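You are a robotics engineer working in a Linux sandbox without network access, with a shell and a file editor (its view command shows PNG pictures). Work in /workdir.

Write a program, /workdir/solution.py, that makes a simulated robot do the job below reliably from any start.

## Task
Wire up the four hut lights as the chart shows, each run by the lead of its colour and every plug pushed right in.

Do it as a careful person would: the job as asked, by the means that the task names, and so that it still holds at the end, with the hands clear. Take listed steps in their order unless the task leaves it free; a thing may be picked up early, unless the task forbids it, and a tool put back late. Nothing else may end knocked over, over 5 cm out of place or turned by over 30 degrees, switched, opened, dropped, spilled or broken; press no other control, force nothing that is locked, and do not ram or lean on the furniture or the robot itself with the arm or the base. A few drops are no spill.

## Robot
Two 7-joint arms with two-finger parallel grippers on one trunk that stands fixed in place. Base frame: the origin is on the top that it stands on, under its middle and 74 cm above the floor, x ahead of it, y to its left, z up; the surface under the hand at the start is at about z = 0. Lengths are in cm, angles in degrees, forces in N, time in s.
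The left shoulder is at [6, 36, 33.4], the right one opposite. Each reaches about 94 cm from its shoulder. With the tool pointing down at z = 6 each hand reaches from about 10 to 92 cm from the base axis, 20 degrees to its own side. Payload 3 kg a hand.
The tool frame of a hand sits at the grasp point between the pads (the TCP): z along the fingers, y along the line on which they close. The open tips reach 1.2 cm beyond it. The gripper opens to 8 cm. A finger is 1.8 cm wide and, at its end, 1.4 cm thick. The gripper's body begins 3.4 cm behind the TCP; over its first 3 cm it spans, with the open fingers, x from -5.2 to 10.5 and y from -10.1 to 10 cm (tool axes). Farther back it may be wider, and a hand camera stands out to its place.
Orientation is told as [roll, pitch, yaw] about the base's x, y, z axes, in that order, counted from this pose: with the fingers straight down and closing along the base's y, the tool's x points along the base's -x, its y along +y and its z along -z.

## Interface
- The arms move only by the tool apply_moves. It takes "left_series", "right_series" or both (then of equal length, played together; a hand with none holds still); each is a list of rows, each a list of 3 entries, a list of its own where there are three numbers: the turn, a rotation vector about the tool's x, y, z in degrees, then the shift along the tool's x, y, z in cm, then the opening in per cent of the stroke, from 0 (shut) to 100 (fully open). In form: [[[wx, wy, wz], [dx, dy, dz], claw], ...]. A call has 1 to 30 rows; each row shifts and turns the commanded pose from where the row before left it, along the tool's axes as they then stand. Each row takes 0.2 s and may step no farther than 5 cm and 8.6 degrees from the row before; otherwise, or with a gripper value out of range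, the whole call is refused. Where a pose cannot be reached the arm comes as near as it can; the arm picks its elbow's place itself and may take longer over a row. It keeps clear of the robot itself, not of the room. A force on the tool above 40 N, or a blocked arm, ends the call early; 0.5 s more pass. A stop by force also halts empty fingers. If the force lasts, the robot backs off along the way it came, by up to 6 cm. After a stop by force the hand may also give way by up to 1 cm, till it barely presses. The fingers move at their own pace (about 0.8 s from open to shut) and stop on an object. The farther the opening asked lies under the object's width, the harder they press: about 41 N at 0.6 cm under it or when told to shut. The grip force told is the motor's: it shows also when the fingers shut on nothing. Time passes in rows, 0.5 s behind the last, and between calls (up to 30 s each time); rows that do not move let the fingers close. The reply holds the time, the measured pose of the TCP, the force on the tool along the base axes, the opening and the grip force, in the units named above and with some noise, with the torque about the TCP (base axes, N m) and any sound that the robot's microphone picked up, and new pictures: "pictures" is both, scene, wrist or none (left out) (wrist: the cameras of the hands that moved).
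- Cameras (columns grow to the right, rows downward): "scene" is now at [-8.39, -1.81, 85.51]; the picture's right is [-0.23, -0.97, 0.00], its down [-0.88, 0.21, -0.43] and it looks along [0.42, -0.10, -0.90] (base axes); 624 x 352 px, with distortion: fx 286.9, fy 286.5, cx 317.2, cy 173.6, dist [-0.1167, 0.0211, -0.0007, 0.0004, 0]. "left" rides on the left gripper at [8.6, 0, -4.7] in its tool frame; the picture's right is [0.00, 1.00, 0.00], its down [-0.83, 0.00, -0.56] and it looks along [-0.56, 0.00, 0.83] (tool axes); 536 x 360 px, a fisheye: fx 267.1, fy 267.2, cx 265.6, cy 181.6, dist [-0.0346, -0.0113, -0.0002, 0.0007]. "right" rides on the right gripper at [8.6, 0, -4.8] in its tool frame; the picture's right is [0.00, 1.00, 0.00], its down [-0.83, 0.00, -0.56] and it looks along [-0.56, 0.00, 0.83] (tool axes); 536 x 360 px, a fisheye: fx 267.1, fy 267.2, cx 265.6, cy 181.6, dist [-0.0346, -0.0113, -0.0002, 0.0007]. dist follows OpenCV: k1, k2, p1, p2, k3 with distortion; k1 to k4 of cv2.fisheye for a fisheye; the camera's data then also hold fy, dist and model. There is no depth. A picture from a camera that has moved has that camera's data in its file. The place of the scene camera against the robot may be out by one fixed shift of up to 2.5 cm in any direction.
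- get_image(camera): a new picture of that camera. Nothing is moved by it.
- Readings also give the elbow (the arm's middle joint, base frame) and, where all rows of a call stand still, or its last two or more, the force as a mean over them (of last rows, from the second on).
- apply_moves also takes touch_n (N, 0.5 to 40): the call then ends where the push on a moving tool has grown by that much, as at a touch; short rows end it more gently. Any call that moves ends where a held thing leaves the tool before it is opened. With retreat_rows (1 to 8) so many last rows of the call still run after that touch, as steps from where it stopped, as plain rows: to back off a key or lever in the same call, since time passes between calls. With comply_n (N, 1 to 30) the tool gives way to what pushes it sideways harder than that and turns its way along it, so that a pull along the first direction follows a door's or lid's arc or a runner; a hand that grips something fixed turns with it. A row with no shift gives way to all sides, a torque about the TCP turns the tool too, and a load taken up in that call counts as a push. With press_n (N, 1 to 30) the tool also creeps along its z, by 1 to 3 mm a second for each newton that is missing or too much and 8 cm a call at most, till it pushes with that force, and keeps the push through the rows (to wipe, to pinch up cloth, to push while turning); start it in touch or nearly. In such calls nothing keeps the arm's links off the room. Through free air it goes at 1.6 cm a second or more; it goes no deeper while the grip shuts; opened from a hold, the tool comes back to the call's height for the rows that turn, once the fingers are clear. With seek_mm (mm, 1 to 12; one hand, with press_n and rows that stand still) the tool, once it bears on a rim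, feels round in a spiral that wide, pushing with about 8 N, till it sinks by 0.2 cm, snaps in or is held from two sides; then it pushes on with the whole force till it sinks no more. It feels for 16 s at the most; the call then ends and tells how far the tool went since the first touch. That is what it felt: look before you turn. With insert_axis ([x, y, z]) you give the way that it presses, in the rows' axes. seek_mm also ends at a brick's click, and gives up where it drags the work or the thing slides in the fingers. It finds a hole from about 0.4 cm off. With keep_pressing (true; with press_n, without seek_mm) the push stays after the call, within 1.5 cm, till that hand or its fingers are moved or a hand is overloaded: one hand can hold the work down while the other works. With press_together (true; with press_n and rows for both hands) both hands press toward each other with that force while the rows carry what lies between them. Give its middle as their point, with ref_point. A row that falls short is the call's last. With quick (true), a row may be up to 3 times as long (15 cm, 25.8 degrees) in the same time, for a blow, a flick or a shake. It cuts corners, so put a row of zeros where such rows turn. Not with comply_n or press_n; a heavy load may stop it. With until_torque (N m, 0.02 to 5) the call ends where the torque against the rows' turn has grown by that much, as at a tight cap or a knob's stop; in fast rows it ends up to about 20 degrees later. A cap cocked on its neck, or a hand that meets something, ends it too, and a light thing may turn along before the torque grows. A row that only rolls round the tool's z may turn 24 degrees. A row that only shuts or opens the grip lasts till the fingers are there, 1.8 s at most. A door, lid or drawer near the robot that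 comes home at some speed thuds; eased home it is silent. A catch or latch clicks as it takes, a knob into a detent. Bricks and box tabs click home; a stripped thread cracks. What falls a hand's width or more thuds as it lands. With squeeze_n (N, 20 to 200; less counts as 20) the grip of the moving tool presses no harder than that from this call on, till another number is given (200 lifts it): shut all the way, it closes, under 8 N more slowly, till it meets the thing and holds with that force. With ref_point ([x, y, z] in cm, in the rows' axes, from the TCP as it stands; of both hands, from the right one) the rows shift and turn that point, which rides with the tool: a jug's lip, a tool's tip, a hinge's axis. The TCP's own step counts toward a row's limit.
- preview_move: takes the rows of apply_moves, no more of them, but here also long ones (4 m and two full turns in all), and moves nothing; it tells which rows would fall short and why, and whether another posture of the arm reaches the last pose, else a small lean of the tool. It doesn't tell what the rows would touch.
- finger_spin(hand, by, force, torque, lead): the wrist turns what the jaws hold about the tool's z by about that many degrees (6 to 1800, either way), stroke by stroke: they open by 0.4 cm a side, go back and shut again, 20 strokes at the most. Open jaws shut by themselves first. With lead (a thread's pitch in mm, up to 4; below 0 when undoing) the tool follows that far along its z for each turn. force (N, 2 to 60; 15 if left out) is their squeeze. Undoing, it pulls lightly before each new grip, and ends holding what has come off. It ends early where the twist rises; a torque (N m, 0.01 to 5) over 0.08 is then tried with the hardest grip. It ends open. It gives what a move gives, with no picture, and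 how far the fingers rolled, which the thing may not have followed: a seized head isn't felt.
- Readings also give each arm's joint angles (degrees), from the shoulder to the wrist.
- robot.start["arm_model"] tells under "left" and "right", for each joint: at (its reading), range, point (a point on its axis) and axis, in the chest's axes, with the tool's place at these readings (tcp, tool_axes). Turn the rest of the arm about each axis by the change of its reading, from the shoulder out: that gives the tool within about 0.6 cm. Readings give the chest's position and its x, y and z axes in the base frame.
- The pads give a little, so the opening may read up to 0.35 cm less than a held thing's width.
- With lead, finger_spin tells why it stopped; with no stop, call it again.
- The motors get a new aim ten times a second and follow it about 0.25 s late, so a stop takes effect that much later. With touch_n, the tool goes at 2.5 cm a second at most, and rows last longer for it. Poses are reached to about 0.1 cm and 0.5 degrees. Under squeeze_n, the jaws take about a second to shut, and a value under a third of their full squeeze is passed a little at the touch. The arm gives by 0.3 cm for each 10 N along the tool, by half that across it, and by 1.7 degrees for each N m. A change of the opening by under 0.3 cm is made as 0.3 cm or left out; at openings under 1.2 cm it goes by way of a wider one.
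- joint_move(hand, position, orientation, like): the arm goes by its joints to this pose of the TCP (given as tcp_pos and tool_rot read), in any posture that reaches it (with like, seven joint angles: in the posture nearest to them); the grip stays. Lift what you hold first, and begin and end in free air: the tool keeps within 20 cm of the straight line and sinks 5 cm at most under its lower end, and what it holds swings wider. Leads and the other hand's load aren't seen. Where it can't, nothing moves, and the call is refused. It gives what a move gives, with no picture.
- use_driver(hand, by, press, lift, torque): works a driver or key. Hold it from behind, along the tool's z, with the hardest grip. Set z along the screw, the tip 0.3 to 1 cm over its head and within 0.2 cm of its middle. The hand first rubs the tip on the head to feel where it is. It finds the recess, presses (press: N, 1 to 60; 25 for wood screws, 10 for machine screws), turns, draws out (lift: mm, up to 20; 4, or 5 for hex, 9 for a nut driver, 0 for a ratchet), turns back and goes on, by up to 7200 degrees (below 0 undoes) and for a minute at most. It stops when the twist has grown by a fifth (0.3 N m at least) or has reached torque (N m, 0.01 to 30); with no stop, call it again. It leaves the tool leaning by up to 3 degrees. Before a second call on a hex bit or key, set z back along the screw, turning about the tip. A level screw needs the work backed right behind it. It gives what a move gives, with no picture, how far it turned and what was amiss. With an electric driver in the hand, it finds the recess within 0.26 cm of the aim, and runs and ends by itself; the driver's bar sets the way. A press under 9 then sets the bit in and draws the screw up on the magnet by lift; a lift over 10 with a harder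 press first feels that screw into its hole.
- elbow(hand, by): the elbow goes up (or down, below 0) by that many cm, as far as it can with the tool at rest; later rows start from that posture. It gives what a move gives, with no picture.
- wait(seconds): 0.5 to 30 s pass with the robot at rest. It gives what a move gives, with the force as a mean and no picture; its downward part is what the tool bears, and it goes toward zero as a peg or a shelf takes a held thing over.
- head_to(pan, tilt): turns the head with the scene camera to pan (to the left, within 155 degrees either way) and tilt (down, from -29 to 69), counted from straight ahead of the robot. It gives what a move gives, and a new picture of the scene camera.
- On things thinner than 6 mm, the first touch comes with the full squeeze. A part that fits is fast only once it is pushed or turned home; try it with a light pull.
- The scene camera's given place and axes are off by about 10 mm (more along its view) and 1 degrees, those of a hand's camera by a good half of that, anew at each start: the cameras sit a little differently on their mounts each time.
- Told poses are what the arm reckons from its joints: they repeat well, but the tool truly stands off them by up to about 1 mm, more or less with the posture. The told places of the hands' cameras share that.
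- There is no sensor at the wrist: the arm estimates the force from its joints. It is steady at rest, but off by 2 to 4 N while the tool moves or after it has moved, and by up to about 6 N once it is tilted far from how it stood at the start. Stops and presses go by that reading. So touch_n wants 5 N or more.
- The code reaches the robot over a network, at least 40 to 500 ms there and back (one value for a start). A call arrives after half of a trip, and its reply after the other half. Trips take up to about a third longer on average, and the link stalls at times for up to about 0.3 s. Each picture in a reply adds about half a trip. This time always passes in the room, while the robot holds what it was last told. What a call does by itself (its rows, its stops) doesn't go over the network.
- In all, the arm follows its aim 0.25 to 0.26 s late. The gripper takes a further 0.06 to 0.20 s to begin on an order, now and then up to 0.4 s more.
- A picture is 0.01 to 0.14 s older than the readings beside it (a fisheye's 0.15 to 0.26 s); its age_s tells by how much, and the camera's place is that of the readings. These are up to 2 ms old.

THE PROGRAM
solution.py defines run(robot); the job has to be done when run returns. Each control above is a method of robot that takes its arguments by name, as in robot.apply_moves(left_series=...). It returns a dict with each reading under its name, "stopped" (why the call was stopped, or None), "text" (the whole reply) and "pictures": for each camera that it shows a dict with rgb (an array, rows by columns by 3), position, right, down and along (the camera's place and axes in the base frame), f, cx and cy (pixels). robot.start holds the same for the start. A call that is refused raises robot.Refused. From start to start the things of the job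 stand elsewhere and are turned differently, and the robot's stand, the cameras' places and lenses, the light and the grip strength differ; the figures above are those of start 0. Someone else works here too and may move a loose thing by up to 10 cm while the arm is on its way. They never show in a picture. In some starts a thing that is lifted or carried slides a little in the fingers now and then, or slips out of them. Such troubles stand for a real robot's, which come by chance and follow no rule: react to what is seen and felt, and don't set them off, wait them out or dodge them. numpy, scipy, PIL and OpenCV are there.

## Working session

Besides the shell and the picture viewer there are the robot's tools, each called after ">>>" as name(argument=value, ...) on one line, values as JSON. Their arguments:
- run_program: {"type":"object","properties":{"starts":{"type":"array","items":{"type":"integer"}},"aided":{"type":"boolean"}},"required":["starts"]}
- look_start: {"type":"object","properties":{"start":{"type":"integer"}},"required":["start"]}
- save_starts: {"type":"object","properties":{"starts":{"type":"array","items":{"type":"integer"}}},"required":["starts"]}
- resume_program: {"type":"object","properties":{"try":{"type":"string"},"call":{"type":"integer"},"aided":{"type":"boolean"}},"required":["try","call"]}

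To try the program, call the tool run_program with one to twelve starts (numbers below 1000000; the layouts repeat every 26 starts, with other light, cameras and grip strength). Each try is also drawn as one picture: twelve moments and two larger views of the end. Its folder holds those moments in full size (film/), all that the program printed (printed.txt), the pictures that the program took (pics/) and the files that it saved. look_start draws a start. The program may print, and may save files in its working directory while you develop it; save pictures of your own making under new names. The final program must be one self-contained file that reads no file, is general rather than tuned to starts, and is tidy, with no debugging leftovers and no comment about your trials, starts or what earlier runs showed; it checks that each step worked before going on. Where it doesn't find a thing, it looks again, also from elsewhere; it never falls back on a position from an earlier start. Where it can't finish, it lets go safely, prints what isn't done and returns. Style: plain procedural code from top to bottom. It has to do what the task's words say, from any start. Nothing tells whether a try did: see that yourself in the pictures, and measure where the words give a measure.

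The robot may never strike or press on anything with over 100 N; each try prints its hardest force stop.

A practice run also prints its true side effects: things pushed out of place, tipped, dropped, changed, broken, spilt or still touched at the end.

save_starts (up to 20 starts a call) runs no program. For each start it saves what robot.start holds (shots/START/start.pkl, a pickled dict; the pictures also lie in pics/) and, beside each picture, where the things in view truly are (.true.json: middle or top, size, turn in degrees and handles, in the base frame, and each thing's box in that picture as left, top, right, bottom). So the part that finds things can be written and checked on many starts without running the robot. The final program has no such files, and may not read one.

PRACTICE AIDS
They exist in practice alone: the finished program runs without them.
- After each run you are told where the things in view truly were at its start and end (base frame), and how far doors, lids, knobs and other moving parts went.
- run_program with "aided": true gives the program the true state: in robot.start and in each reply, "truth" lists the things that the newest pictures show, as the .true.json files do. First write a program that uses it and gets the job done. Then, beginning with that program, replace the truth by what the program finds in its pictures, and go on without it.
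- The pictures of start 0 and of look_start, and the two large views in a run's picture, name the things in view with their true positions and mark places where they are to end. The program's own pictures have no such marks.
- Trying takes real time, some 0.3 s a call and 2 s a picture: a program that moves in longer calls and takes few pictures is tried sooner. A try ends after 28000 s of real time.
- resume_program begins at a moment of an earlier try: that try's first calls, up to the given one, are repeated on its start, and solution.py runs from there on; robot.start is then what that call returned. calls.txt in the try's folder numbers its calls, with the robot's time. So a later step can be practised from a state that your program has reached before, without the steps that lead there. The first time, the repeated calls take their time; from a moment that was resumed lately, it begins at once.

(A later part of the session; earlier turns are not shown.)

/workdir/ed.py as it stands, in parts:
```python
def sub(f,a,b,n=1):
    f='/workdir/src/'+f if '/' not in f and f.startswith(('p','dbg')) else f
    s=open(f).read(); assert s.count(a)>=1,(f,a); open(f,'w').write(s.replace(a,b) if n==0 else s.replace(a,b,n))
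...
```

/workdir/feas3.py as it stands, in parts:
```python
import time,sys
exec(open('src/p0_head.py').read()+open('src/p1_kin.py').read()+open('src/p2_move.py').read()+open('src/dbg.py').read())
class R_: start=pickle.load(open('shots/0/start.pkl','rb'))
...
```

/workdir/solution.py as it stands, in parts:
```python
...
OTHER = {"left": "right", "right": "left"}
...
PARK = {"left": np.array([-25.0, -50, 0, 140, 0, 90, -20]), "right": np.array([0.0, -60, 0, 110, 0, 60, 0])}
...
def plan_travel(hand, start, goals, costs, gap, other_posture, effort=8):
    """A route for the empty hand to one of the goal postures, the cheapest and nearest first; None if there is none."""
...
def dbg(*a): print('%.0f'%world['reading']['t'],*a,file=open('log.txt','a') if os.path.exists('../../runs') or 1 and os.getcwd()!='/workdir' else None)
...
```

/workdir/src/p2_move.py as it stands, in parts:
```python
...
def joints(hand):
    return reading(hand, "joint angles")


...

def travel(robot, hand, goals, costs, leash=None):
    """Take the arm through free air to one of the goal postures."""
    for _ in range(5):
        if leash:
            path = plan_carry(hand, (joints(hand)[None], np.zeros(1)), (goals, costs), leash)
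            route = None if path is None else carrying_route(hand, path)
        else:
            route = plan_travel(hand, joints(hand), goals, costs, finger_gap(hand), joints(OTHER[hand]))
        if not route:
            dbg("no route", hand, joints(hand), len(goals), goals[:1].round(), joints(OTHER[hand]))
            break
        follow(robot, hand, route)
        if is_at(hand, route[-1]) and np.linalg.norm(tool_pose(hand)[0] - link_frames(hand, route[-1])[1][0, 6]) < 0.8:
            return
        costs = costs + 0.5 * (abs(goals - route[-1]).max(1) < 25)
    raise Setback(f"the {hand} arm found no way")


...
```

```bash
cd /workdir && cat src/p6_choose.py
```

```text
# ---------------------------------------------------------------- choosing what to do

# Grips, each as the hand's turn off the lead's direction and the opening that this takes.
PLUG_GRIPS = (0, 2.4), (20, 3.3), (-20, 3.3), (40, 4.6), (-40, 4.6)
TOWING_GRIPS = PLUG_GRIPS + ((90, 5.8),)
CORD_GRIPS = (0, 1.6), (30, 2.6), (-30, 2.6), (50, 3.8), (-50, 3.8)
GRIP_GAP, HOVER, PUSH = 2.4, 5.0, 29

# For each tilt of the hand that puts a plug in, how far behind the barrel's middle the TCP lies.
GRIP_BEHIND = {12: 0.45, 30: 0.72}


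# The leads are wired from right to left. All but the first wait left of the row, side by side in lanes and with
# their near plugs in a staircase: these are the lanes, and how far along the row their far plugs lie.
LANES, DEPTHS = (-17.0, -6.0, 1.0, 8.0), (97, 103, 109, 115)


def free_sockets(colour):
    return [name for name in world["wiring"][colour] if name not in world["seated"]]


def cord_anchor(name):
    """Where the cord leaves a plug that sits in this socket."""
    return at_socket(name, BARREL_HALF - BOOT_END)


def tried(*tags, near=None):
    """How often a step with these tags has fallen short of seating a plug; only near these points, if any are given."""
    return sum((near is None or np.linalg.norm((near - place)[..., :2], axis=-1) < 2.5) * 1
               for done, place in world["tried"] if set(tags) <= done)


def unease(table, colour, points):
    """How awkward a plug would be to pick up at these points: by the row or the robot, far out, or among other leads."""
    behind, along = row_coordinates(points)
    apart = np.linalg.norm(points[..., None, :2] - [SHOULDER["left"][:2], SHOULDER["right"][:2], (0, 0)], axis=-1)
    return (np.maximum(behind + 10.5, 0) / 2 * (along < 43) + np.maximum([24, 24, 19] - apart, 0).sum(-1) / 5
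            + np.maximum(-22 - along, 0) / 15 + np.maximum(along - 54, 0) / 6
            + 5 * on_map(table, table["crowding"][colour], points, 0) + 0.7 * tried(colour, near=points))


def seated_block(name):
    return block(at_socket(name, 2.3) - 1.3 * UP, world["row"][1], [4.6, 1.3, 4.0])


def obstacles(table, but=None):
    """The plugs, seated and loose, as boxes."""
    return [seated_block(name) for name in world["seated"]] + [plug_block(plug) for plug in table["plugs"] if plug is not but]


def tcp_height(tips, tilt):
    return tips + 1.2 * np.cos(np.radians(tilt)) + 0.9 * abs(np.sin(np.radians(tilt)))


def grip_poses(grip):
    """The tool's poses above a grip and at it; None where the hand has no room."""
    axes = tool_axes(grip["yaw"], grip["tilt"])
    position = grip["point"] + axes[:, 2] * (tcp_height(grip["tips"], grip["tilt"]) - grip["point"][2]) / axes[2, 2]
    poses = [(position - HOVER * axes[:, 2], axes), (position, axes)]
    return poses if all(hand_room(*pose, grip["gap"], grip["things"]) > 0.3 for pose in poses[::-1]) else None


def socket_poses(name, axes, held):
    """Tool poses above and before a socket, right before it and in it, for a plug whose middle is at held."""
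    home, back = at_socket(name, BARREL_HALF) - axes @ held, -heading(world["row"][1])
    return [(home + 2.6 * back + 2.5 * UP, axes), (home + 1.5 * back, axes), (home, axes)]


def in_hand(tilt, along=0.0):
    """A point on a held plug's axis, in the tool's frame."""
    return tool_axes(0, tilt).T @ [GRIP_BEHIND[tilt] + along, 0, -0.9]


def socket_postures(hand, name, tilt):
    """Postures from which a plug held at this tilt goes into a socket, and their costs."""
    if (hand, name, tilt) not in world["socket postures"]:
        goals, costs = [np.zeros((0, 7))], [np.zeros(0)]
        neighbours = [seated_block(other) for other in SOCKETS if other != name]
        for roll in (0, -5, 5, -10, 10, -16, 16):
            poses = socket_poses(name, tool_axes(world["row"][1], tilt, roll), in_hand(tilt))
            if hand_room(*poses[-1], GRIP_GAP, neighbours) > -0.2:
                postures, cost = good_postures(hand, poses, GRIP_GAP)
                goals.append(postures)
                costs.append(cost + abs(roll) / 40)
        world["socket postures"][hand, name, tilt] = np.vstack(goals), np.concatenate(costs)
    return world["socket postures"][hand, name, tilt]


def leash_of(colour, held_end, used=0.0, track=()):
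    """Where the lead is fast, how much cord is free from there, where that cord ends in the tool's frame, and its track."""
    for name in seated_ends(colour):
        return cord_anchor(name), CORD_LENGTH - 2.5 - used, held_end, ()
    return np.zeros(3), 1000.0, held_end, track


def track_in(point, name):
    """Two points to pass on a long pull to a socket, which lay the cord well before the row."""
    start, end = row_coordinates(point)[1], max(SOCKETS[name] + 6, -12)
    return [on_row(-12, min(start - 15, 28)), on_row(-14, end)] if start > end + 20 else ()


def track_out(point, berth):
    """Two points to pass on the pull to a berth: between the row's end and the left arm's foot, then into the lane."""
    (behind, along), lane = row_coordinates(point), row_coordinates(berth)[0]
    along = max(along + 4, ROW_END)
    return [on_row(np.clip(behind + lane / 3, -10.5, -7.5), along), on_row(max(lane - 3, -11), along + 20)]


def plugging_cost(table, plug, name):
    """What putting this plug into this socket does to the lead's other end, or to the plugs that its loop will cover."""
    colour, alongs = plug["colour"], [SOCKETS[end] for end in world["wiring"][plug["colour"]]]
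    others = [other for other in table["plugs"] if other is not plug]
    if seated_ends(colour):
        return 0.25 * sum(min(alongs) - 3 < row_coordinates(other["middle"])[1] < max(alongs) + 3 for other in others)
    twisted = (SOCKETS[name] > np.mean(alongs)) != (plug["yaw"] > world["row"][1])
    for mate in (other for other in others if other["colour"] == colour):
        cord = (mate["middle"] - cord_anchor(name)) * [1, 1, 0]
        slack = CORD_LENGTH - np.linalg.norm(cord)
        moved = mate["middle"] + unit(cord) * min(slack, 0.4 * slack)
        worse = unease(table, colour, moved) - unease(table, colour, mate["middle"])
        return 4.0 * twisted + max(slack, 0) / 20 + max(-slack, 0) / 50 + 0.6 * worse
    return 4.0 * twisted + 0.5


def plugging_ideas(table, plug):
    """Ways to pick a plug up as it lies and put it in; the tips stay above any other cord that lies beside it."""
    colour, things = plug["colour"], obstacles(table, plug)
    costs = {name: plugging_cost(table, plug, name) for name in free_sockets(colour)}
    for (turn, gap), tilt in itertools.product(PLUG_GRIPS, GRIP_BEHIND):
        yaw, reach = plug["yaw"] + turn, gap / 2 + 1.7
        beside = foreign(marks_on(table, patch(plug["middle"], yaw, (-1.8, 1.0), (-reach, reach))), colour).sum() > 3
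        tips = 0.33 if beside else 0.12
        back = GRIP_BEHIND[tilt] - (tcp_height(tips, tilt) - PLUG_RADIUS) * np.tan(np.radians(tilt))
        grip = {"plug": plug, "part": "plug", "point": plug["middle"] - back * heading(plug["yaw"]), "back": back,
                "yaw": yaw, "tilt": tilt, "gap": gap, "tips": tips, "things": things, "widths": (1.0, 1.4)}
        for name, hand in itertools.product(costs, HANDS):
            cost = (costs[name] + abs(turn) / 80 + beside * tilt / 30 + 0.1 * (tilt > 12) + 12 * plug["covered"]
                    + 0.4 * tried(name, hand, tilt) + tried(colour, "plug", near=plug["middle"]))
            yield {"cost": cost, "grip": grip, "hand": hand, "socket": name,
                   "leash": leash_of(colour, in_hand(tilt, BOOT_END), track=track_in(plug["middle"], name))}


def landings(table, plugs, point, trails):
    """The best few places to draw a point of a lead to, with their costs; trails are the lengths from it to the plugs."""
    colour = plugs[0]["colour"]
    spots = on_row(*(-np.mgrid[10:23:2, -54:28:3].reshape(2, -1, 1)), point[2])
    anchor, length, *_ = leash_of(colour, None, trails[0])
    way = np.linalg.norm(spots - point, axis=1)
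    costs = way / 80 + 99 * ((way < 6) | (np.linalg.norm(spots - anchor, axis=1) > length - 2))
    others = np.array([other["middle"] for other in table["plugs"] if other["colour"] != colour]).reshape(-1, 3)
    costs += 0.3 * unease(table, colour, spots)
    for plug, trail in zip(plugs, trails):
        middles = np.tile(plug["middle"], (len(spots), 1))
        for share in np.linspace(0, 1, 20):
            pull = (point + share * (spots - point) - middles) * [1, 1, 0] + 1e-6
            middles += unit(pull) * np.maximum(np.linalg.norm(pull, axis=1, keepdims=True) - trail, 0)
        pushed = np.linalg.norm(point - plug["middle"]) - np.linalg.norm(spots - middles, axis=1)
        freed = np.minimum(np.linalg.norm(middles - plug["middle"], axis=1) / 6, 1)
        relief = unease(table, colour, plug["middle"]) if len(plugs) == 2 else -1.0
        costs += (unease(table, colour, middles) - relief + np.maximum(pushed, 0) / 8
                  - freed * min(12 * plug["covered"] + 2 * (not plug["fit"]), 3))
        apart = np.linalg.norm(np.linspace(spots, middles, 25)[:, :, None] - others, axis=-1).min(0)
        costs += np.maximum(1 - apart / (4 if trail else 8), 0).sum(1)
    best = []
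    for i in np.argsort(costs):
        if len(best) < 4 and costs[i] < 9 and all(np.linalg.norm(spots[i] - spot) > 7 for _, spot in best):
            best.append((costs[i], spots[i]))
    return best


def towing_holds(table, plugs):
    """The places on a lead to draw it by: part, plug, point, the lead's direction there, lengths to the plugs, cost."""
    for plug in (plug for plug in plugs if plug["fit"]):
        trails = [(np.linalg.norm(other["middle"] - plug["middle"]) + CORD_LENGTH + 4) / 2 * (other is not plug)
                  for other in plugs]
        yield "plug", plug, plug["middle"], plug["yaw"], trails, 12 * plug["covered"]
    anchors = [cord_anchor(name) for name in seated_ends(plugs[0]["colour"])]
    points, yaws, lengths = trace_cord(table, plugs[0]["colour"], [plug["middle"] for plug in plugs] + anchors)
    if anchors:
        lengths = np.maximum(lengths[:1], CORD_LENGTH - lengths[1:])
    for point, yaw, trails in zip(points, yaws, lengths.T):
        if 4.5 < trails.min() < 36:
            yield "cord", plugs[trails.argmin()], point, yaw, np.minimum(trails, CORD_LENGTH), 0.9


def towing_ideas(table, plugs, berth=None):
    """Ways to draw a lead, by a plug or by its cord, to its berth or else to where its plugs are easier to pick up."""
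    colour = plugs[0]["colour"]
    for part, plug, point, along, trails, risk in towing_holds(table, plugs):
        if berth is None:
            spots = landings(table, plugs, point, trails)
        elif plug is max(plugs, key=lambda plug: plug["middle"][1]) and min(trails) < 20:
            spots = [(min(trails) / 20, berth - min(trails) * heading(world["row"][1] + 90) + point[2] * UP)]
        else:
            continue
        things = obstacles(table, plug if part == "plug" else None)
        leash = leash_of(colour, np.zeros(3), trails[0], () if berth is None else track_out(point, berth))
        risk += 1.2 + 0.3 * tried(colour, "tow") + tried(colour, part, "tow", near=point)
        for turn, gap in TOWING_GRIPS if part == "plug" else CORD_GRIPS:
            under = marks_on(table, patch(point, along + turn, (-1.0, 1.0), (-gap / 2 - 1.6, gap / 2 + 1.6)))
            beside = foreign(under, colour).sum() > 2
            if part == "cord" and (beside or (under == MARK[colour]).mean() > 0.2):
                continue
            for yaw, tilt in itertools.product((along + turn, along + turn + 180), (8, 30, -12)):
                grip = {"plug": plug, "part": part, "point": point, "back": 0.0, "yaw": yaw, "tilt": tilt, "gap": gap,
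                        "tips": 0.33 if part == "plug" else -0.05, "things": things,
                        "widths": (0.9, 4.8) if part == "plug" else (0.05, 0.6)}
                for (cost, spot), hand in itertools.product(spots, HANDS):
                    cost += risk + abs(turn) / 100 + abs(tilt - 8) / 150 + 0.2 * beside
                    yield {"cost": cost, "grip": grip, "hand": hand, "socket": None, "spot": spot, "far": berth is not None, "leash": leash}


def endings(idea):
    """The ways in which a step may end: the poses where a tow lets go, and the arm's postures there or at the socket.

    A towing hand best turns with the cord, but any other turn will do."""
    grip = idea["grip"]
    if idea["socket"]:
        yield None, socket_postures(idea["hand"], idea["socket"], grip["tilt"])
        return
    ends = [cord_anchor(name) - 14 * heading(world["row"][1]) for name in seated_ends(grip["plug"]["colour"])]
    ends += [grip["point"]] * idea["far"]
    swing = sum(wrap(yaw_of(idea["spot"] - end) - grip["plug"]["yaw"]) for end in ends if grip["part"] == "plug")
    swing += wrap(2 * (grip["plug"]["yaw"] - grip["yaw"])) / 2 * (grip["gap"] < 5.5 and grip["part"] == "plug")
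    turns = [swing, swing / 2, 0, 50, -50]
    for turn in (turn for k, turn in enumerate(turns) if all(abs(turn - other) > 20 for other in turns[:k])):
        poses = grip_poses(dict(grip, point=idea["spot"], yaw=grip["yaw"] + turn, tips=grip["tips"] + 0.35))
        if poses:
            yield poses, good_postures(idea["hand"], poses, grip["gap"])


def with_postures(idea):
    """The idea with the postures to start from and what they cost; None if the arm can't take those at both ends."""
    grip, hand = idea["grip"], idea["hand"]
    if "poses" not in grip:
        grip["poses"] = grip_poses(grip)
    if not grip["poses"] or (idea["socket"] and not len(socket_postures(hand, idea["socket"], grip["tilt"])[1])):
        return None
    if hand not in grip:
        grip[hand] = good_postures(hand, grip["poses"], grip["gap"])
    for _, goals in endings(idea) if len(grip[hand][1]) else ():
        if len(goals[1]):
            costs = grip[hand][1] + (cdist(grip[hand][0], goals[0]) / 400 + goals[1]).min(1)
            return dict(idea, starts=(grip[hand][0], costs), cost=idea["cost"] + costs.min() + 0.25 * (hand != world["hands"][0]))
    return None


def with_route(way):
    """The way with one posture to start from, if the arm can get there and carry the lead on from there; else None."""
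    hand, grip, (postures, costs) = way["hand"], way["grip"], way["starts"]
    usable = costs < costs.min() + 1.3
    for drop, goals in endings(way):
        for _ in range(2):
            if not usable.any() or not len(goals[1]):
                break
            path = plan_carry(hand, (postures[usable], costs[usable]), goals, way["leash"])
            if path is None:
                dbg("no carry")
                break
            if plan_travel(hand, joints(hand), path[:1], np.zeros(1), grip["gap"], PARK[OTHER[hand]], 4):
                return dict(way, start=path[0], drop=drop, goals=goals)
            usable &= abs(postures - path[0]).max(1) > 40
    return None


def unseen_plug(table, colour):
    """A stand-in for a plug that no view shows: the far end of what shows of its cord."""
    known = [plug["middle"] for plug in table["plugs"] if plug["colour"] == colour]
    known += [cord_anchor(name) for name in seated_ends(colour)] + [on_row(-15, 0)]
    points, _, (lengths,) = trace_cord(table, colour, known[:1])
    if not (lengths < 60).any():
        return []
    end = points[np.where(lengths < 60, lengths, 0).argmax()]
    return [{"colour": colour, "middle": end + PLUG_RADIUS * UP, "yaw": 0.0, "fit": 0, "covered": 0}]


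def share_out_berths(table):
    """Where each waiting lead's far plug is to lie: in lanes that keep the order in which the leads lie now."""
    def depth(colour):
        behind, along = row_coordinates(table["grid"][table["marks"] == MARK[colour]])
        return np.median(np.r_[behind[along > 5], -15])

    waiting = list(world["wiring"])[1:]
    lanes = waiting[:1] + sorted(waiting[1:], key=depth)
    return {colour: on_row(LANES[lanes.index(colour)], along) for colour, along in zip(waiting, DEPTHS)}


def in_the_way(table, colour):
    """Whether a lead lies before the row, or has at least not been drawn away from it."""
    plugs = [plug for plug in table["plugs"] if plug["colour"] == colour]
    alongs = [row_coordinates(plug["middle"])[1] for plug in plugs]
    return bool(plugs) and (min(alongs) < ROW_END - 4 or (max(alongs) < 55 and all(plug["yaw"] > 0 for plug in plugs)))


def tasks(table):
    """What there is to do, as (extra cost, colour, berth): finish a lead, clear the table, then begin the next one."""
    order = list(world["wiring"])
    begun = [colour for colour in order if len(seated_ends(colour)) == 1]
    loose = [colour for colour in order if not seated_ends(colour)]
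    astray = [colour for colour in loose[1:] if in_the_way(table, colour)]
    for colour in begun:
        yield 0.0, colour, None
    for colour in astray:
        berth = world["berths"][colour]
        yield 8.0 * bool(begun) + (LANES[-1] - row_coordinates(berth)[0]) / 20, colour, berth
    for place, colour in enumerate(loose):
        wait = min(place, 1) * (6.0 if loose[0] in order[:2] else 2.0)
        yield 8.0 * bool(begun) + 9.0 * bool(astray) + wait * (colour not in astray), colour, None


def ideas_for(table, colour, berth):
    plugs = [plug for plug in table["plugs"] if plug["colour"] == colour]
    ideas = [idea for plug in plugs if berth is None for idea in plugging_ideas(table, plug)]
    if len(plugs) < len(free_sockets(colour)) and all(row_coordinates(plug["middle"])[1] < ROW_END for plug in plugs):
        plugs += unseen_plug(table, colour)
    return ideas + (list(towing_ideas(table, plugs, berth)) if plugs else [])


def choose_step(table):
    """The cheapest next step. Ideas are worked out best first, and only as far as it takes to tell."""
    numbers, routes = itertools.count(), 0
    queue = sorted((extra - 3, next(numbers), {"task": task, "extra": extra}) for extra, *task in tasks(table))
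    while queue and routes < 12:
        _, number, idea = heapq.heappop(queue)
        if "task" in idea:
            for new in ideas_for(table, *idea["task"]):
                new["cost"] += idea["extra"]
                heapq.heappush(queue, (new["cost"] + 0.8, next(numbers), new))
        elif "starts" not in idea:
            way = with_postures(idea)
            if way:
                heapq.heappush(queue, (way["cost"], number, way))
        elif len(idea["grip"][idea["hand"]][1]):
            way, routes = with_route(idea), routes + 1
            if way:
                return way
            dbg("no route for", idea["grip"]["plug"]["colour"], idea["hand"], idea["socket"], idea["grip"]["point"], round(idea["grip"]["yaw"]), idea["grip"]["tilt"])
            idea["grip"][idea["hand"]] = (), ()
    return None
```

```bash
cd /workdir && cat src/p7_act.py; cat lg.sh tm.sh sy.sh
```

```text
# ---------------------------------------------------------------- doing it

def holds(hand, grip):
    return grip["widths"][0] < finger_gap(hand) < grip["widths"][1]


def look_again(robot, hand, grip):
    """From above a grip, check that the lead still lies there; gives how far off it the two views show the plug."""
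    plug, view = grip["plug"], mark_colours(take_view(robot, hand))
    dump("hover", (view, {k: v for k, v in plug.items() if k != "view"}))
    marks = marks_in(view, patch(grip["point"], grip["yaw"], (-0.6, 0.6), (-0.5, 0.5)))
    own, doubted = (marks == MARK[plug["colour"]]).mean(), tried(plug["colour"], near=grip["point"])
    if own < 0.1 and (marks == BARE).mean() > 0.5 and not doubted:
        raise Setback("it no longer lies there")
    if grip["part"] == "plug" and (marks == UNSEEN).mean() < 0.3:
        if foreign(marks, plug["colour"]).mean() > max(3 * own, 0.5):
            raise Setback("another lead lies there")
        for views, lift in ([plug["view"], view], 0.5), ([plug["view"], view], 0), ([view], 0):
            middle, yaw, fit = fit_plug(views, plug["colour"], plug["middle"], plug["yaw"], [1, 1, lift, 30])
            dbg("hover fit", len(views), lift, (middle - plug["middle"]).round(2), round(wrap(yaw - plug["yaw"])), round(fit, 2))
            if fit > 0.65 and np.linalg.norm(middle - plug["middle"]) < 0.8 and middle[2] > PLUG_RADIUS - 0.25:
                return middle - plug["middle"]
        if not doubted:
            raise Setback("it does not lie as it did")
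    return np.zeros(3)


def pick_up(robot, way):
    """Grip the lead and lift it; gives the plug's middle and its axis in the tool's frame."""
    hand, grip = way["hand"], way["grip"]
    call_up(robot, hand)
    set_fingers(robot, hand, grip["gap"])
    travel(robot, hand, way["start"][None], np.zeros(1))
    off = look_again(robot, hand, grip)
    off[2] = max(off[2] - 0.15, 0) * (off[2] > 0.3)
    (above, axes), (position, _) = grip["poses"]
    glide(robot, hand, position + off - 0.7 * axes[:, 2], axes, touch_n=8)
    short = glide(robot, hand, position + off, axes, step=0.14, touch_n=6)
    if short > 0.45:
        raise Setback(f"the fingers met something on their way down {short:.2f}")
    set_fingers(robot, hand, 0)
    position, now = tool_pose(hand)
    dbg("shut", finger_gap(hand), "short %.2f" % short, position, reading(hand, "contact_force"))
    if not holds(hand, grip):
        raise Setback("the fingers did not get it")
    if glide(robot, hand, above, axes, touch_n=12) > 1.5 or not holds(hand, grip):
        raise Setback("it did not come up")
    middle = grip["point"] + off + grip["back"] * heading(grip["yaw"])
    return now.T @ (middle - position) * [1, 0, 1], unit(now.T @ heading(grip["yaw"]) * [1, 0, 1])


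def put_down(robot, hand, poses, gap):
    """From the upper of two poses, lower the lead to the other, let go and rise again."""
    glide(robot, hand, *poses[1], touch_n=8)
    set_fingers(robot, hand, gap)
    glide(robot, hand, *poses[0])


def wiggle(robot, hand, axis):
    """Press a plug that sticks half way in, leading it round in a small spiral; tells whether it snapped home."""
    side, laps = np.array([0.0, 1.0, 0.0]), np.linspace(0, 2.5, 21)[:, None]
    spiral = laps / 10 * (np.cos(2 * np.pi * laps) * side + np.sin(2 * np.pi * laps) * np.cross(axis, side))
    shifts = np.diff(np.vstack([spiral, np.zeros(3)]), axis=0)
    reply = play(robot, hand, [(np.zeros(3), shift) for shift in shifts], press_n=PUSH, insert_axis=axis.tolist())
    return "heard: snap" in reply["text"]


def push_home(robot, hand, name, held, axis):
    """Put the held plug into a socket, feeling for the hole; tells whether it snapped in."""
    inward, axes = heading(world["row"][1]), tool_pose(hand)[1]
    axes = Rotation.align_vectors([inward], [axes @ axis])[0].as_matrix() @ axes
    above, before, home = (position for position, _ in socket_poses(name, axes, held))
    for spiral in (6, 10, 10):
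        if glide(robot, hand, before, axes, step=1.2, touch_n=10) > 0.6:
            break
        reply = play(robot, hand, [STILL] * 3, press_n=PUSH, seek_mm=spiral, insert_axis=axis.tolist())
        dbg("seek", name, (tool_pose(hand)[0] - home).round(2), finger_gap(hand), reading(hand, "contact_force"), [l[-22:] for l in reply["text"].split("\n") if "heard" in l or "went" in l])
        snapped = "heard: snap" in reply["text"]
        if not snapped and "it sank" in (reply["stopped"] or ""):
            snapped = wiggle(robot, hand, axis)
            dbg("wiggle", snapped, (tool_pose(hand)[0] - home).round(2), finger_gap(hand), reading(hand, "contact_force"))
        if snapped:
            set_fingers(robot, hand, GRIP_GAP)
            glide(robot, hand, above, axes)
            return True
        glide(robot, hand, tool_pose(hand)[0] - 1.3 * inward, axes)
    glide(robot, hand, above, axes)
    return False


def do_step(robot, way):
    hand, grip = way["hand"], way["grip"]
    held, axis = pick_up(robot, way)
    travel(robot, hand, *way["goals"], way["leash"])
    if not holds(hand, grip):
        raise Setback("it slipped out on the way")
    if not way["socket"]:
        put_down(robot, hand, way["drop"], grip["gap"])
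    elif push_home(robot, hand, way["socket"], held, axis):
        world["seated"].add(way["socket"])
    else:
        raise Setback("it did not go in")


def let_go(robot, way):
    """After a setback: put back what the hand holds, and leave it open and above the table."""
    hand, grip = way["hand"], way["grip"]
    if world["opening"][hand] == 0 and holds(hand, grip) and tool_pose(hand)[0][2] > 3.5:
        try:
            travel(robot, hand, way["start"][None], np.zeros(1), (*way["leash"][:3], ()))
            above, (position, axes) = grip["poses"]
            put_down(robot, hand, [above, (position + 0.35 * UP, axes)], grip["gap"])
        except Setback:
            glide(robot, hand, tool_pose(hand)[0] * [1, 1, 0] + 2.2 * UP, touch_n=7)
    set_fingers(robot, hand, grip["gap"])
    position, axes = tool_pose(hand)
    if position[2] < 5.5:
        glide(robot, hand, position - (5.8 - position[2]) / -axes[2, 2] * axes[:, 2])


def look_down(robot, places):
    """Views from above these places, the nearest first, by the working hand as far as it gets there."""
    views = []
    while places:
        here = tool_pose(world["hands"][0])[0]
        place = places.pop(int(np.argmin([np.linalg.norm(place - here) for place in places])))
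        for hand in world["hands"]:
            try:
                call_up(robot, hand)
                views.append(mark_colours(look_at(robot, hand, place, 0, 6, 27, leeway=2)))
                break
            except Setback as why:
                dbg("look", hand, why)
    return views


def survey(robot, turn):
    """Views of the whole table; the places to look from differ from turn to turn."""
    shift = (0, 3, -3)[turn % 3]
    return look_down(robot, [on_row(-9.7 - shift / 3, along + shift) for along in (53, 27, 1, -25)])


def looks_seated(views, colour, name):
    """Whether the views show a plug in this socket, and no farther out than one that is pushed right in."""
    socket, yaw = at_socket(name), world["row"][1]
    for view in views:
        marks = marks_in(view, patch(socket, yaw, (-3.3, -2.1), (-0.25, 0.25)))
        if np.linalg.norm(view["place"] - socket) < 40 and (marks == BARE).mean() > 0.55:
            return False
    middle, _, fit = fit_plug([best_view(views, at_socket(name, 2.8))], colour, at_socket(name, BARREL_HALF), yaw, [1, 0.3, 0, 0])
    return fit < 0.5 or row_coordinates(middle)[0] > -BARREL_HALF - 0.35


def press_again(robot, name):
    """Feel for the plug in a socket, and press it right in; tells whether it is there."""
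    tilt, hand = min(itertools.product(GRIP_BEHIND, world["hands"]),
                     key=lambda pair: socket_postures(pair[1], name, pair[0])[1].min(initial=99))
    call_up(robot, hand)
    set_fingers(robot, hand, GRIP_GAP)
    travel(robot, hand, *socket_postures(hand, name, tilt))
    axes, inward = tool_pose(hand)[1], heading(world["row"][1])
    above, _, home = (position for position, _ in socket_poses(name, axes, in_hand(tilt)))
    glide(robot, hand, home - 0.5 * inward + 2.5 * UP, axes, touch_n=8)
    glide(robot, hand, home - 0.5 * inward, axes, step=0.5, touch_n=8)
    set_fingers(robot, hand, 0)
    there = finger_gap(hand) > 1.0
    dbg("press again", name, hand, tilt, finger_gap(hand), (tool_pose(hand)[0] - home).round(2), reading(hand, "contact_force"))
    if there:
        reply = play(robot, hand, [STILL] * 10, press_n=PUSH, insert_axis=(axes.T @ inward).tolist())
        dbg("pressed", (tool_pose(hand)[0] - home).round(2), reading(hand, "contact_force"), "snap" in reply["text"])
    set_fingers(robot, hand, GRIP_GAP)
    glide(robot, hand, above, axes)
    return there


def mind_seated(robot, views):
    """See to a plug that no longer looks pushed right in; tells whether there was one."""
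    for colour in world["wiring"]:
        for name in seated_ends(colour):
            if tried("press", name) < 2 and not looks_seated(views, colour, name):
                world["tried"].append(({"press", name}, at_socket(name)))
                if not press_again(robot, name):
                    dbg("came out", name)
                    world["seated"].remove(name)
                return True
    return False


def find_row(robot):
    """Place the row roughly by the scene camera, turning the head if it has to."""
    found = spot_row(camera_view(robot.start["pictures"]["scene"]))
    for pan, tilt in ((0, 60), (-25, 55), (20, 55), (0, 45), (-40, 65), (35, 65)):
        found = found or spot_row(camera_view(note(robot.head_to(pan=pan, tilt=tilt))["pictures"]["scene"]))
    if not found:
        raise Setback("the huts do not show")


def look_round(robot, hand, farther):
    """Views of this hand's half of the row from many sides."""
    views, side = [], 1 if hand == "left" else -1
    call_up(robot, hand)
    for behind, along, yaw, slant in ((-11, 24, 0, 0), (0, 24, 0, 40), (0, 14, 30, 50), (0, 4, 0, 50), (0, 0, -35, 40),
                                      (-8, 0, -70, 10), (-8, 0, 60, 10)):
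        try:
            views.append(look_at(robot, hand, on_row(behind, side * (along + farther), 4), side * yaw, slant, 23 + farther))
        except Setback as why:
            dbg("look", hand, why)
    return views


def get_ready(robot):
    """Draw both hands out between the chart and the shelf, learn how their cameras sit, and place the row exactly."""
    for hand in HANDS:
        set_fingers(robot, hand, GRIP_GAP)
        glide(robot, hand, tool_pose(hand)[0] * [1, 1, 0] + 30.5 * UP, touch_n=12)
        glide(robot, hand, np.minimum(tool_pose(hand)[0], [on_row(2, 0)[0], 99, 99]), touch_n=12)
    views = {hand: [] for hand in HANDS}
    for farther in (0, 3, -2):
        for hand in HANDS[::-1]:
            views[hand] += look_round(robot, hand, farther)
        errors = {hand: mount_error(views[hand]) for hand in HANDS}
        dump("ready", (views, {k: v for k, v in world.items() if k != "reading"}))
        if all(error is not None for error in errors.values()):
            world["mount"] = errors
            if find_sockets([camera_view(view, errors[hand]) for hand in HANDS for view in views[hand] if view["along"][0] > 0.4]):
                return
    raise Setback("the sockets do not show well enough")


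def find_wiring(robot):
    """Read the chart, from another place and with the other hand if it has to."""
    for hand, (along, distance) in itertools.product(HANDS, ((0, 32), (-8, 32), (8, 35))):
        try:
            call_up(robot, hand)
            world["wiring"] = read_chart(look_at(robot, hand, on_row(20, along, 13), 0, 62, distance))
        except Setback:
            continue
        if world["wiring"]:
            return
    raise Setback("the chart can't be read")


def take_step(robot, way):
    """Do a step, and remember it if it seated no plug, so that the next try is made in another way."""
    grip = way["grip"]
    try:
        do_step(robot, way)
    except Setback as why:
        dbg("SETBACK", why)
        let_go(robot, way)
    if way["socket"] not in world["seated"]:
        tags = {grip["plug"]["colour"], grip["part"], grip["tilt"], way["hand"], way["socket"] or "tow"}
        world["tried"].append((tags, grip["point"]))


def wire_up(robot):
    """Look, take the best step, and look again, till all plugs are seen to sit in their sockets."""
    idle = 0
    for turn in range(70):
        try:
            views = world["raw"] = survey(robot, turn)
            if views and mind_seated(robot, views):
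                continue
        except Setback as why:
            dbg("SETBACK", why)
            continue
        table = map_table(views)
        world.setdefault("berths", share_out_berths(table))
        t0 = time.process_time()
        way = choose_step(table)
        save_turn(turn, table, way)
        idle = 0 if way else idle + 1
        if len(world["seated"]) == len(SOCKETS) or idle > 5:
            return
        if way:
            say_way(turn, way, time.process_time() - t0)
            take_step(robot, way)


def stand_clear(robot):
    """Leave both hands open and well away from the work."""
    for hand in world["hands"]:
        try:
            set_fingers(robot, hand, max(finger_gap(hand), GRIP_GAP))
            if "row" in world:
                park(robot, hand)
        except (Setback, robot.Refused):
            glide(robot, hand, np.maximum(tool_pose(hand)[0], [-99, -99, 18]), touch_n=10)


def run(robot):
    world.clear()
    world.update({"reading": robot.start, "opening": {hand: 100.0 for hand in HANDS}, "hands": HANDS, "seated": set(),
                  "mount": {hand: np.zeros(6) for hand in HANDS}, "tried": [], "socket postures": {},
                  "refused": {hand: np.full((1, 7), 999.0) for hand in HANDS}})
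    try:
        find_row(robot)
        get_ready(robot)
        find_wiring(robot)
        wire_up(robot)
    except (Setback, robot.Refused) as why:
        print(f"Had to stop: {why}.")
    stand_clear(robot)
    empty = [name for name in SOCKETS if name not in world["seated"]]
    print(f"Not done: no plug is in {', '.join(empty)}." if empty else "All ten plugs are pushed right in.")
f=$1/log.txt; [ -f $f ] || f=$1/printed.txt
grep -v "stop .* \(the force on the tool changed\|it sank and bears\)" $f | sed 's/array(//g; s/np.float64//g; s/  */ /g' | grep -E "${2:-TURN|SETBACK|came|passed its|stopped}" | cut -c1-${3:-150}
d=$1; a=$2; b=$3; f=""; for i in $(seq $a $b); do p=$d/turn$(printf %02d $i).png; [ -f $p ] && f="$f $p"; done; python mont.py v/a.png ${4:-3} ${5:-0.8} $f
sh mk.sh; (OMP_NUM_THREADS=1 python syn.py $(seq 0 12) > /tmp/s1.txt &  OMP_NUM_THREADS=1 python syn.py $(seq 13 25) > /tmp/s2.txt; wait); cat /tmp/s1.txt /tmp/s2.txt | sed 's/^0 TURN//; s/tips.*cost//; s/  */ /g' | cut -c1-120 | awk '/^start/{printf "\n%s:",$0; next} /rest/{printf " >%s%s",$2,$3;next} /no route/{printf " [NR %s]",$5; next} /no carry/{printf " (nc)"; next} /no cuts/{printf " (cuts)"; next} /none/{printf " NONE"; next} {match($0,/turn.*/); printf " | %s %s %s",$2,($0~/cord/?"CORD":""),substr($0,RSTART+5)}' | sed 's/ tilt /\//g; s/ cpu /,/g; s/\.\]//g; s/>\[/>/g'
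```

```bash
cd /workdir && cp -r src src_022 && cat > /tmp/e1.py <<'EOF'
from ed import *
sub('src/p2_move.py','''def travel(robot, hand, goals, costs, leash=None):
    """Take the arm through free air to one of the goal postures."""''','''def travel(robot, hand, goals, costs, leash=None, spare=None):
    """Take the arm through free air to one of the goal postures; by the spare route, if it finds no other."""''')
sub('src/p2_move.py','''        if not route:
            dbg("no route"''','''        if not route and spare: dbg("spare route")
        route, spare = route or spare, None
        if not route:
            dbg("no route"''')
sub('src/p6_choose.py','''            if plan_travel(hand, joints(hand), path[:1], np.zeros(1), grip["gap"], PARK[OTHER[hand]], 4):
                return dict(way, start=path[0], drop=drop, goals=goals)''','''            approach = plan_travel(hand, joints(hand), path[:1], np.zeros(1), grip["gap"], PARK[OTHER[hand]], 4)
            if approach:
                return dict(way, approach=approach, path=path, drop=drop, goals=goals)''')
sub('src/p7_act.py','''    travel(robot, hand, way["start"][None], np.zeros(1))
''','''    travel(robot, hand, way["path"][:1], np.zeros(1), spare=way["approach"])
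''')
sub('src/p7_act.py','''    travel(robot, hand, *way["goals"], way["leash"])''','''    travel(robot, hand, *way["goals"], way["leash"], spare=list(way["path"]))''')
sub('src/p7_act.py','''travel(robot, hand, way["start"][None], np.zeros(1), (*way''','''travel(robot, hand, way["path"][:1], np.zeros(1), (*way''')
EOF
PYTHONPATH=. python /tmp/e1.py && grep -n '"start"' src/*.py *.py | grep -v solution.py | head; sh mk.sh; python -c "import solution"
```

```text
(no output)
```

>>> run_program(starts=[165,181,158,174])

```text
start 165: the program ran to its end; ended at 1568 s after 902 calls; force stops 0; side effects: none; picture: runs/024_start165/film.png
truly, at the start (base frame, cm): black lead middle [23.7, -12.3, 0.3]; black plug middle [23.2, 14.3, 0.7], turned 0.0 degrees; black plug middle [24.3, -38.9, 0.7], turned -178.0 degrees; yellow lead middle [30.1, -19.9, 0.3]; yellow plug middle [30.1, 6.6, 0.7], turned -1.0 degrees; yellow plug middle [30.0, -46.4, 0.7], turned -179.0 degrees; blue lead middle [30.1, -2.5, 0.3]; blue plug middle [28.5, 24.0, 0.7], turned -176.0 degrees; blue plug middle [31.4, -29.1, 0.7], turned -1.0 degrees; red lead middle [19.3, 6.3, 0.3]; red plug middle [19.3, 32.9, 0.7], turned -8.0 degrees; red plug middle [19.3, -20.3, 0.7], turned -10.0 degrees; green lead middle [18.2, -17.7, 0.3]; green plug middle [17.5, 8.9, 0.7], turned -4.0 degrees; green plug middle [19.0, -44.3, 0.7], turned -172.0 degrees; wiring chart middle [54.2, -6.9, 13.3], turned -87.0 degrees
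truly, at the end (base frame, cm): black lead middle [19.6, 4.7, 0.8]; black plug middle [33.1, 7.0, 2.6], turned 90.0 degrees; black plug middle [33.1, -0.5, 2.6], turned 85.0 degrees; yellow lead middle [20.2, 7.8, 1.0]; yellow plug middle [33.1, 16.0, 2.5], turned -96.0 degrees; yellow plug middle [33.1, -4.5, 2.6], turned 90.0 degrees; blue lead middle [21.1, -23.5, 1.2]; blue plug middle [33.1, -8.5, 2.6], turned 91.0 degrees; blue plug middle [33.1, -38.5, 2.6], turned -94.0 degrees; red lead middle [23.3, 6.0, 1.6]; red plug middle [33.1, 25.0, 2.6], turned 90.0 degrees; red plug middle [33.1, -12.5, 2.6], turned 90.0 degrees; green lead middle [19.7, -22.2, 1.1]; green plug middle [33.1, -16.5, 2.6], turned -89.0 degrees; green plug middle [33.1, -28.5, 2.6], turned -90.0 degrees
All ten plugs are pushed right in.

start 181: the program ran to its end; ended at 1834 s after 975 calls; force stops 0; side effects: none; picture: runs/024_start181/film.png
truly, at the start (base frame, cm): black lead middle [21.3, -12.9, 0.3]; black plug middle [21.2, 13.7, 0.7], turned 0.0 degrees; black plug middle [21.6, -39.5, 0.7], turned -179.0 degrees; yellow lead middle [27.7, -10.8, 0.3]; yellow plug middle [27.3, 15.6, 0.7], turned 173.0 degrees; yellow plug middle [28.0, -37.3, 0.7], turned 1.0 degrees; blue lead middle [28.9, 1.4, 0.3]; blue plug middle [31.8, 27.4, 0.7], turned -2.0 degrees; blue plug middle [24.4, -24.4, 0.7], turned -179.0 degrees; red lead middle [28.6, 2.6, 0.4]; red plug middle [23.3, 27.6, 0.7], turned -177.0 degrees; red plug middle [30.8, -21.7, 0.7], turned -23.0 degrees; green lead middle [15.6, -5.1, 0.3]; green plug middle [14.3, 21.5, 0.7], turned -3.0 degrees; green plug middle [17.0, -31.7, 0.7], turned -171.0 degrees; wiring chart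 middle [55.2, -3.4, 13.3], turned -88.0 degrees
truly, at the end (base frame, cm): black lead middle [22.3, -3.6, 1.0]; black plug middle [33.1, 7.0, 2.6], turned -90.0 degrees; black plug middle [33.1, -0.5, 2.6], turned 30.0 degrees; yellow lead middle [19.9, 6.3, 0.8]; yellow plug middle [33.1, 16.1, 2.5], turned 95.0 degrees; yellow plug middle [33.1, -4.5, 2.6], turned 93.0 degrees; blue lead middle [21.2, -23.3, 1.0]; blue plug middle [33.1, -8.5, 2.6], turned 91.0 degrees; blue plug middle [33.1, -38.5, 2.6], turned 93.0 degrees; red lead middle [23.1, 5.8, 1.2]; red plug middle [33.1, 25.0, 2.6], turned -91.0 degrees; red plug middle [33.1, -12.5, 2.6], turned -85.0 degrees; green lead middle [19.3, -22.1, 0.8]; green plug middle [33.1, -16.5, 2.6], turned 90.0 degrees; green plug middle [33.1, -28.5, 2.5], turned 79.0 degrees
All ten plugs are pushed right in.

start 158: the program ran to its end; ended at 1463 s after 718 calls; force stops 1, the hardest at 41 N; side effects: none; picture: runs/024_start158/film.png
truly, at the start (base frame, cm): black lead middle [26.0, -22.2, 0.3]; black plug middle [26.5, 4.4, 0.7], turned -2.0 degrees; black plug middle [25.7, -48.9, 0.7], turned 180.0 degrees; yellow lead middle [33.2, -19.6, 0.3]; yellow plug middle [32.0, 6.7, 0.7], turned 16.0 degrees; yellow plug middle [35.7, -45.8, 0.7], turned -163.0 degrees; blue lead middle [35.8, -0.4, 0.3]; blue plug middle [35.5, 26.2, 0.7], turned -8.0 degrees; blue plug middle [37.6, -26.9, 0.7], turned -34.0 degrees; red lead middle [30.9, -9.7, 0.4]; red plug middle [24.7, 16.1, 0.7], turned -166.0 degrees; red plug middle [36.6, -35.5, 0.7], turned 7.0 degrees; green lead middle [32.1, -7.5, 0.3]; green plug middle [33.1, 19.1, 0.7], turned -5.0 degrees; green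 plug middle [31.8, -34.1, 0.7], turned -169.0 degrees; wiring chart middle [59.6, -21.2, 13.3], turned -90.0 degrees
truly, at the end (base frame, cm): black lead middle [28.7, 4.6, 1.6]; black plug middle [38.1, 2.0, 2.6], turned -90.0 degrees; black plug middle [38.1, -5.5, 2.6], turned -91.0 degrees; yellow lead middle [24.9, 0.6, 0.7]; yellow plug middle [38.1, 11.0, 2.5], turned -120.0 degrees; yellow plug middle [38.1, -9.5, 2.6], turned 73.0 degrees; blue lead middle [36.5, -25.0, 3.7]; blue plug middle [38.1, -13.5, 2.6], turned -90.0 degrees; blue plug middle [38.1, -43.5, 2.6], turned 90.0 degrees; red lead middle [28.0, 1.7, 1.0]; red plug middle [38.1, 20.0, 2.5], turned 131.0 degrees; red plug middle [38.1, -17.5, 2.6], turned 88.0 degrees; green lead middle [24.3, -27.6, 0.9]; green plug middle [38.1, -21.5, 2.6], turned 91.0 degrees; green plug middle [38.1, -33.5, 2.6], turned 86.0 degrees
All ten plugs are pushed right in.

start 174: the program ran to its end; ended at 1280 s after 707 calls; force stops 2, the hardest at 40 N; side effects: none; picture: runs/024_start174/film.png
truly, at the start (base frame, cm): black lead middle [34.5, -24.7, 0.3]; black plug middle [35.8, 1.8, 0.7], turned 4.0 degrees; black plug middle [33.5, -51.3, 0.7], turned 178.0 degrees; yellow lead middle [30.3, -17.2, 0.4]; yellow plug middle [32.4, 9.2, 0.7], turned -4.0 degrees; yellow plug middle [28.8, -43.6, 0.7], turned -180.0 degrees; blue lead middle [30.8, -11.0, 0.4]; blue plug middle [31.4, 15.6, 0.7], turned 173.0 degrees; blue plug middle [29.8, -37.5, 0.7], turned -3.0 degrees; red lead middle [31.8, 2.0, 0.3]; red plug middle [28.9, 28.4, 0.7], turned -163.0 degrees; red plug middle [35.8, -24.4, 0.7], turned 41.0 degrees; green lead middle [20.5, -24.5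, 0.3]; green plug middle [19.7, 2.2, 0.7], turned -4.0 degrees; green plug middle [21.5, -51.1, 0.7], turned -172.0 degrees; wiring chart middle [60.9, -20.2, 13.3], turned -96.0 degrees
truly, at the end (base frame, cm): black lead middle [24.7, -0.4, 0.9]; black plug middle [38.1, 2.0, 2.6], turned 90.0 degrees; black plug middle [38.1, -5.5, 2.6], turned -69.0 degrees; yellow lead middle [24.9, 0.8, 1.3]; yellow plug middle [38.1, -9.5, 2.6], turned 90.0 degrees; yellow plug middle [38.0, 11.0, 2.7], turned 89.0 degrees; blue lead middle [26.7, -26.4, 1.1]; blue plug middle [38.1, -13.4, 2.6], turned 85.0 degrees; blue plug middle [38.0, -43.5, 2.6], turned -92.0 degrees; red lead middle [28.6, 1.7, 1.3]; red plug middle [38.1, 20.0, 2.6], turned -97.0 degrees; red plug middle [38.1, -17.5, 2.6], turned -91.0 degrees; green lead middle [24.3, -27.5, 0.8]; green plug middle [38.1, -21.5, 2.6], turned 91.0 degrees; green plug middle [38.1, -33.5, 2.6], turned -89.0 degrees
All ten plugs are pushed right in.
```

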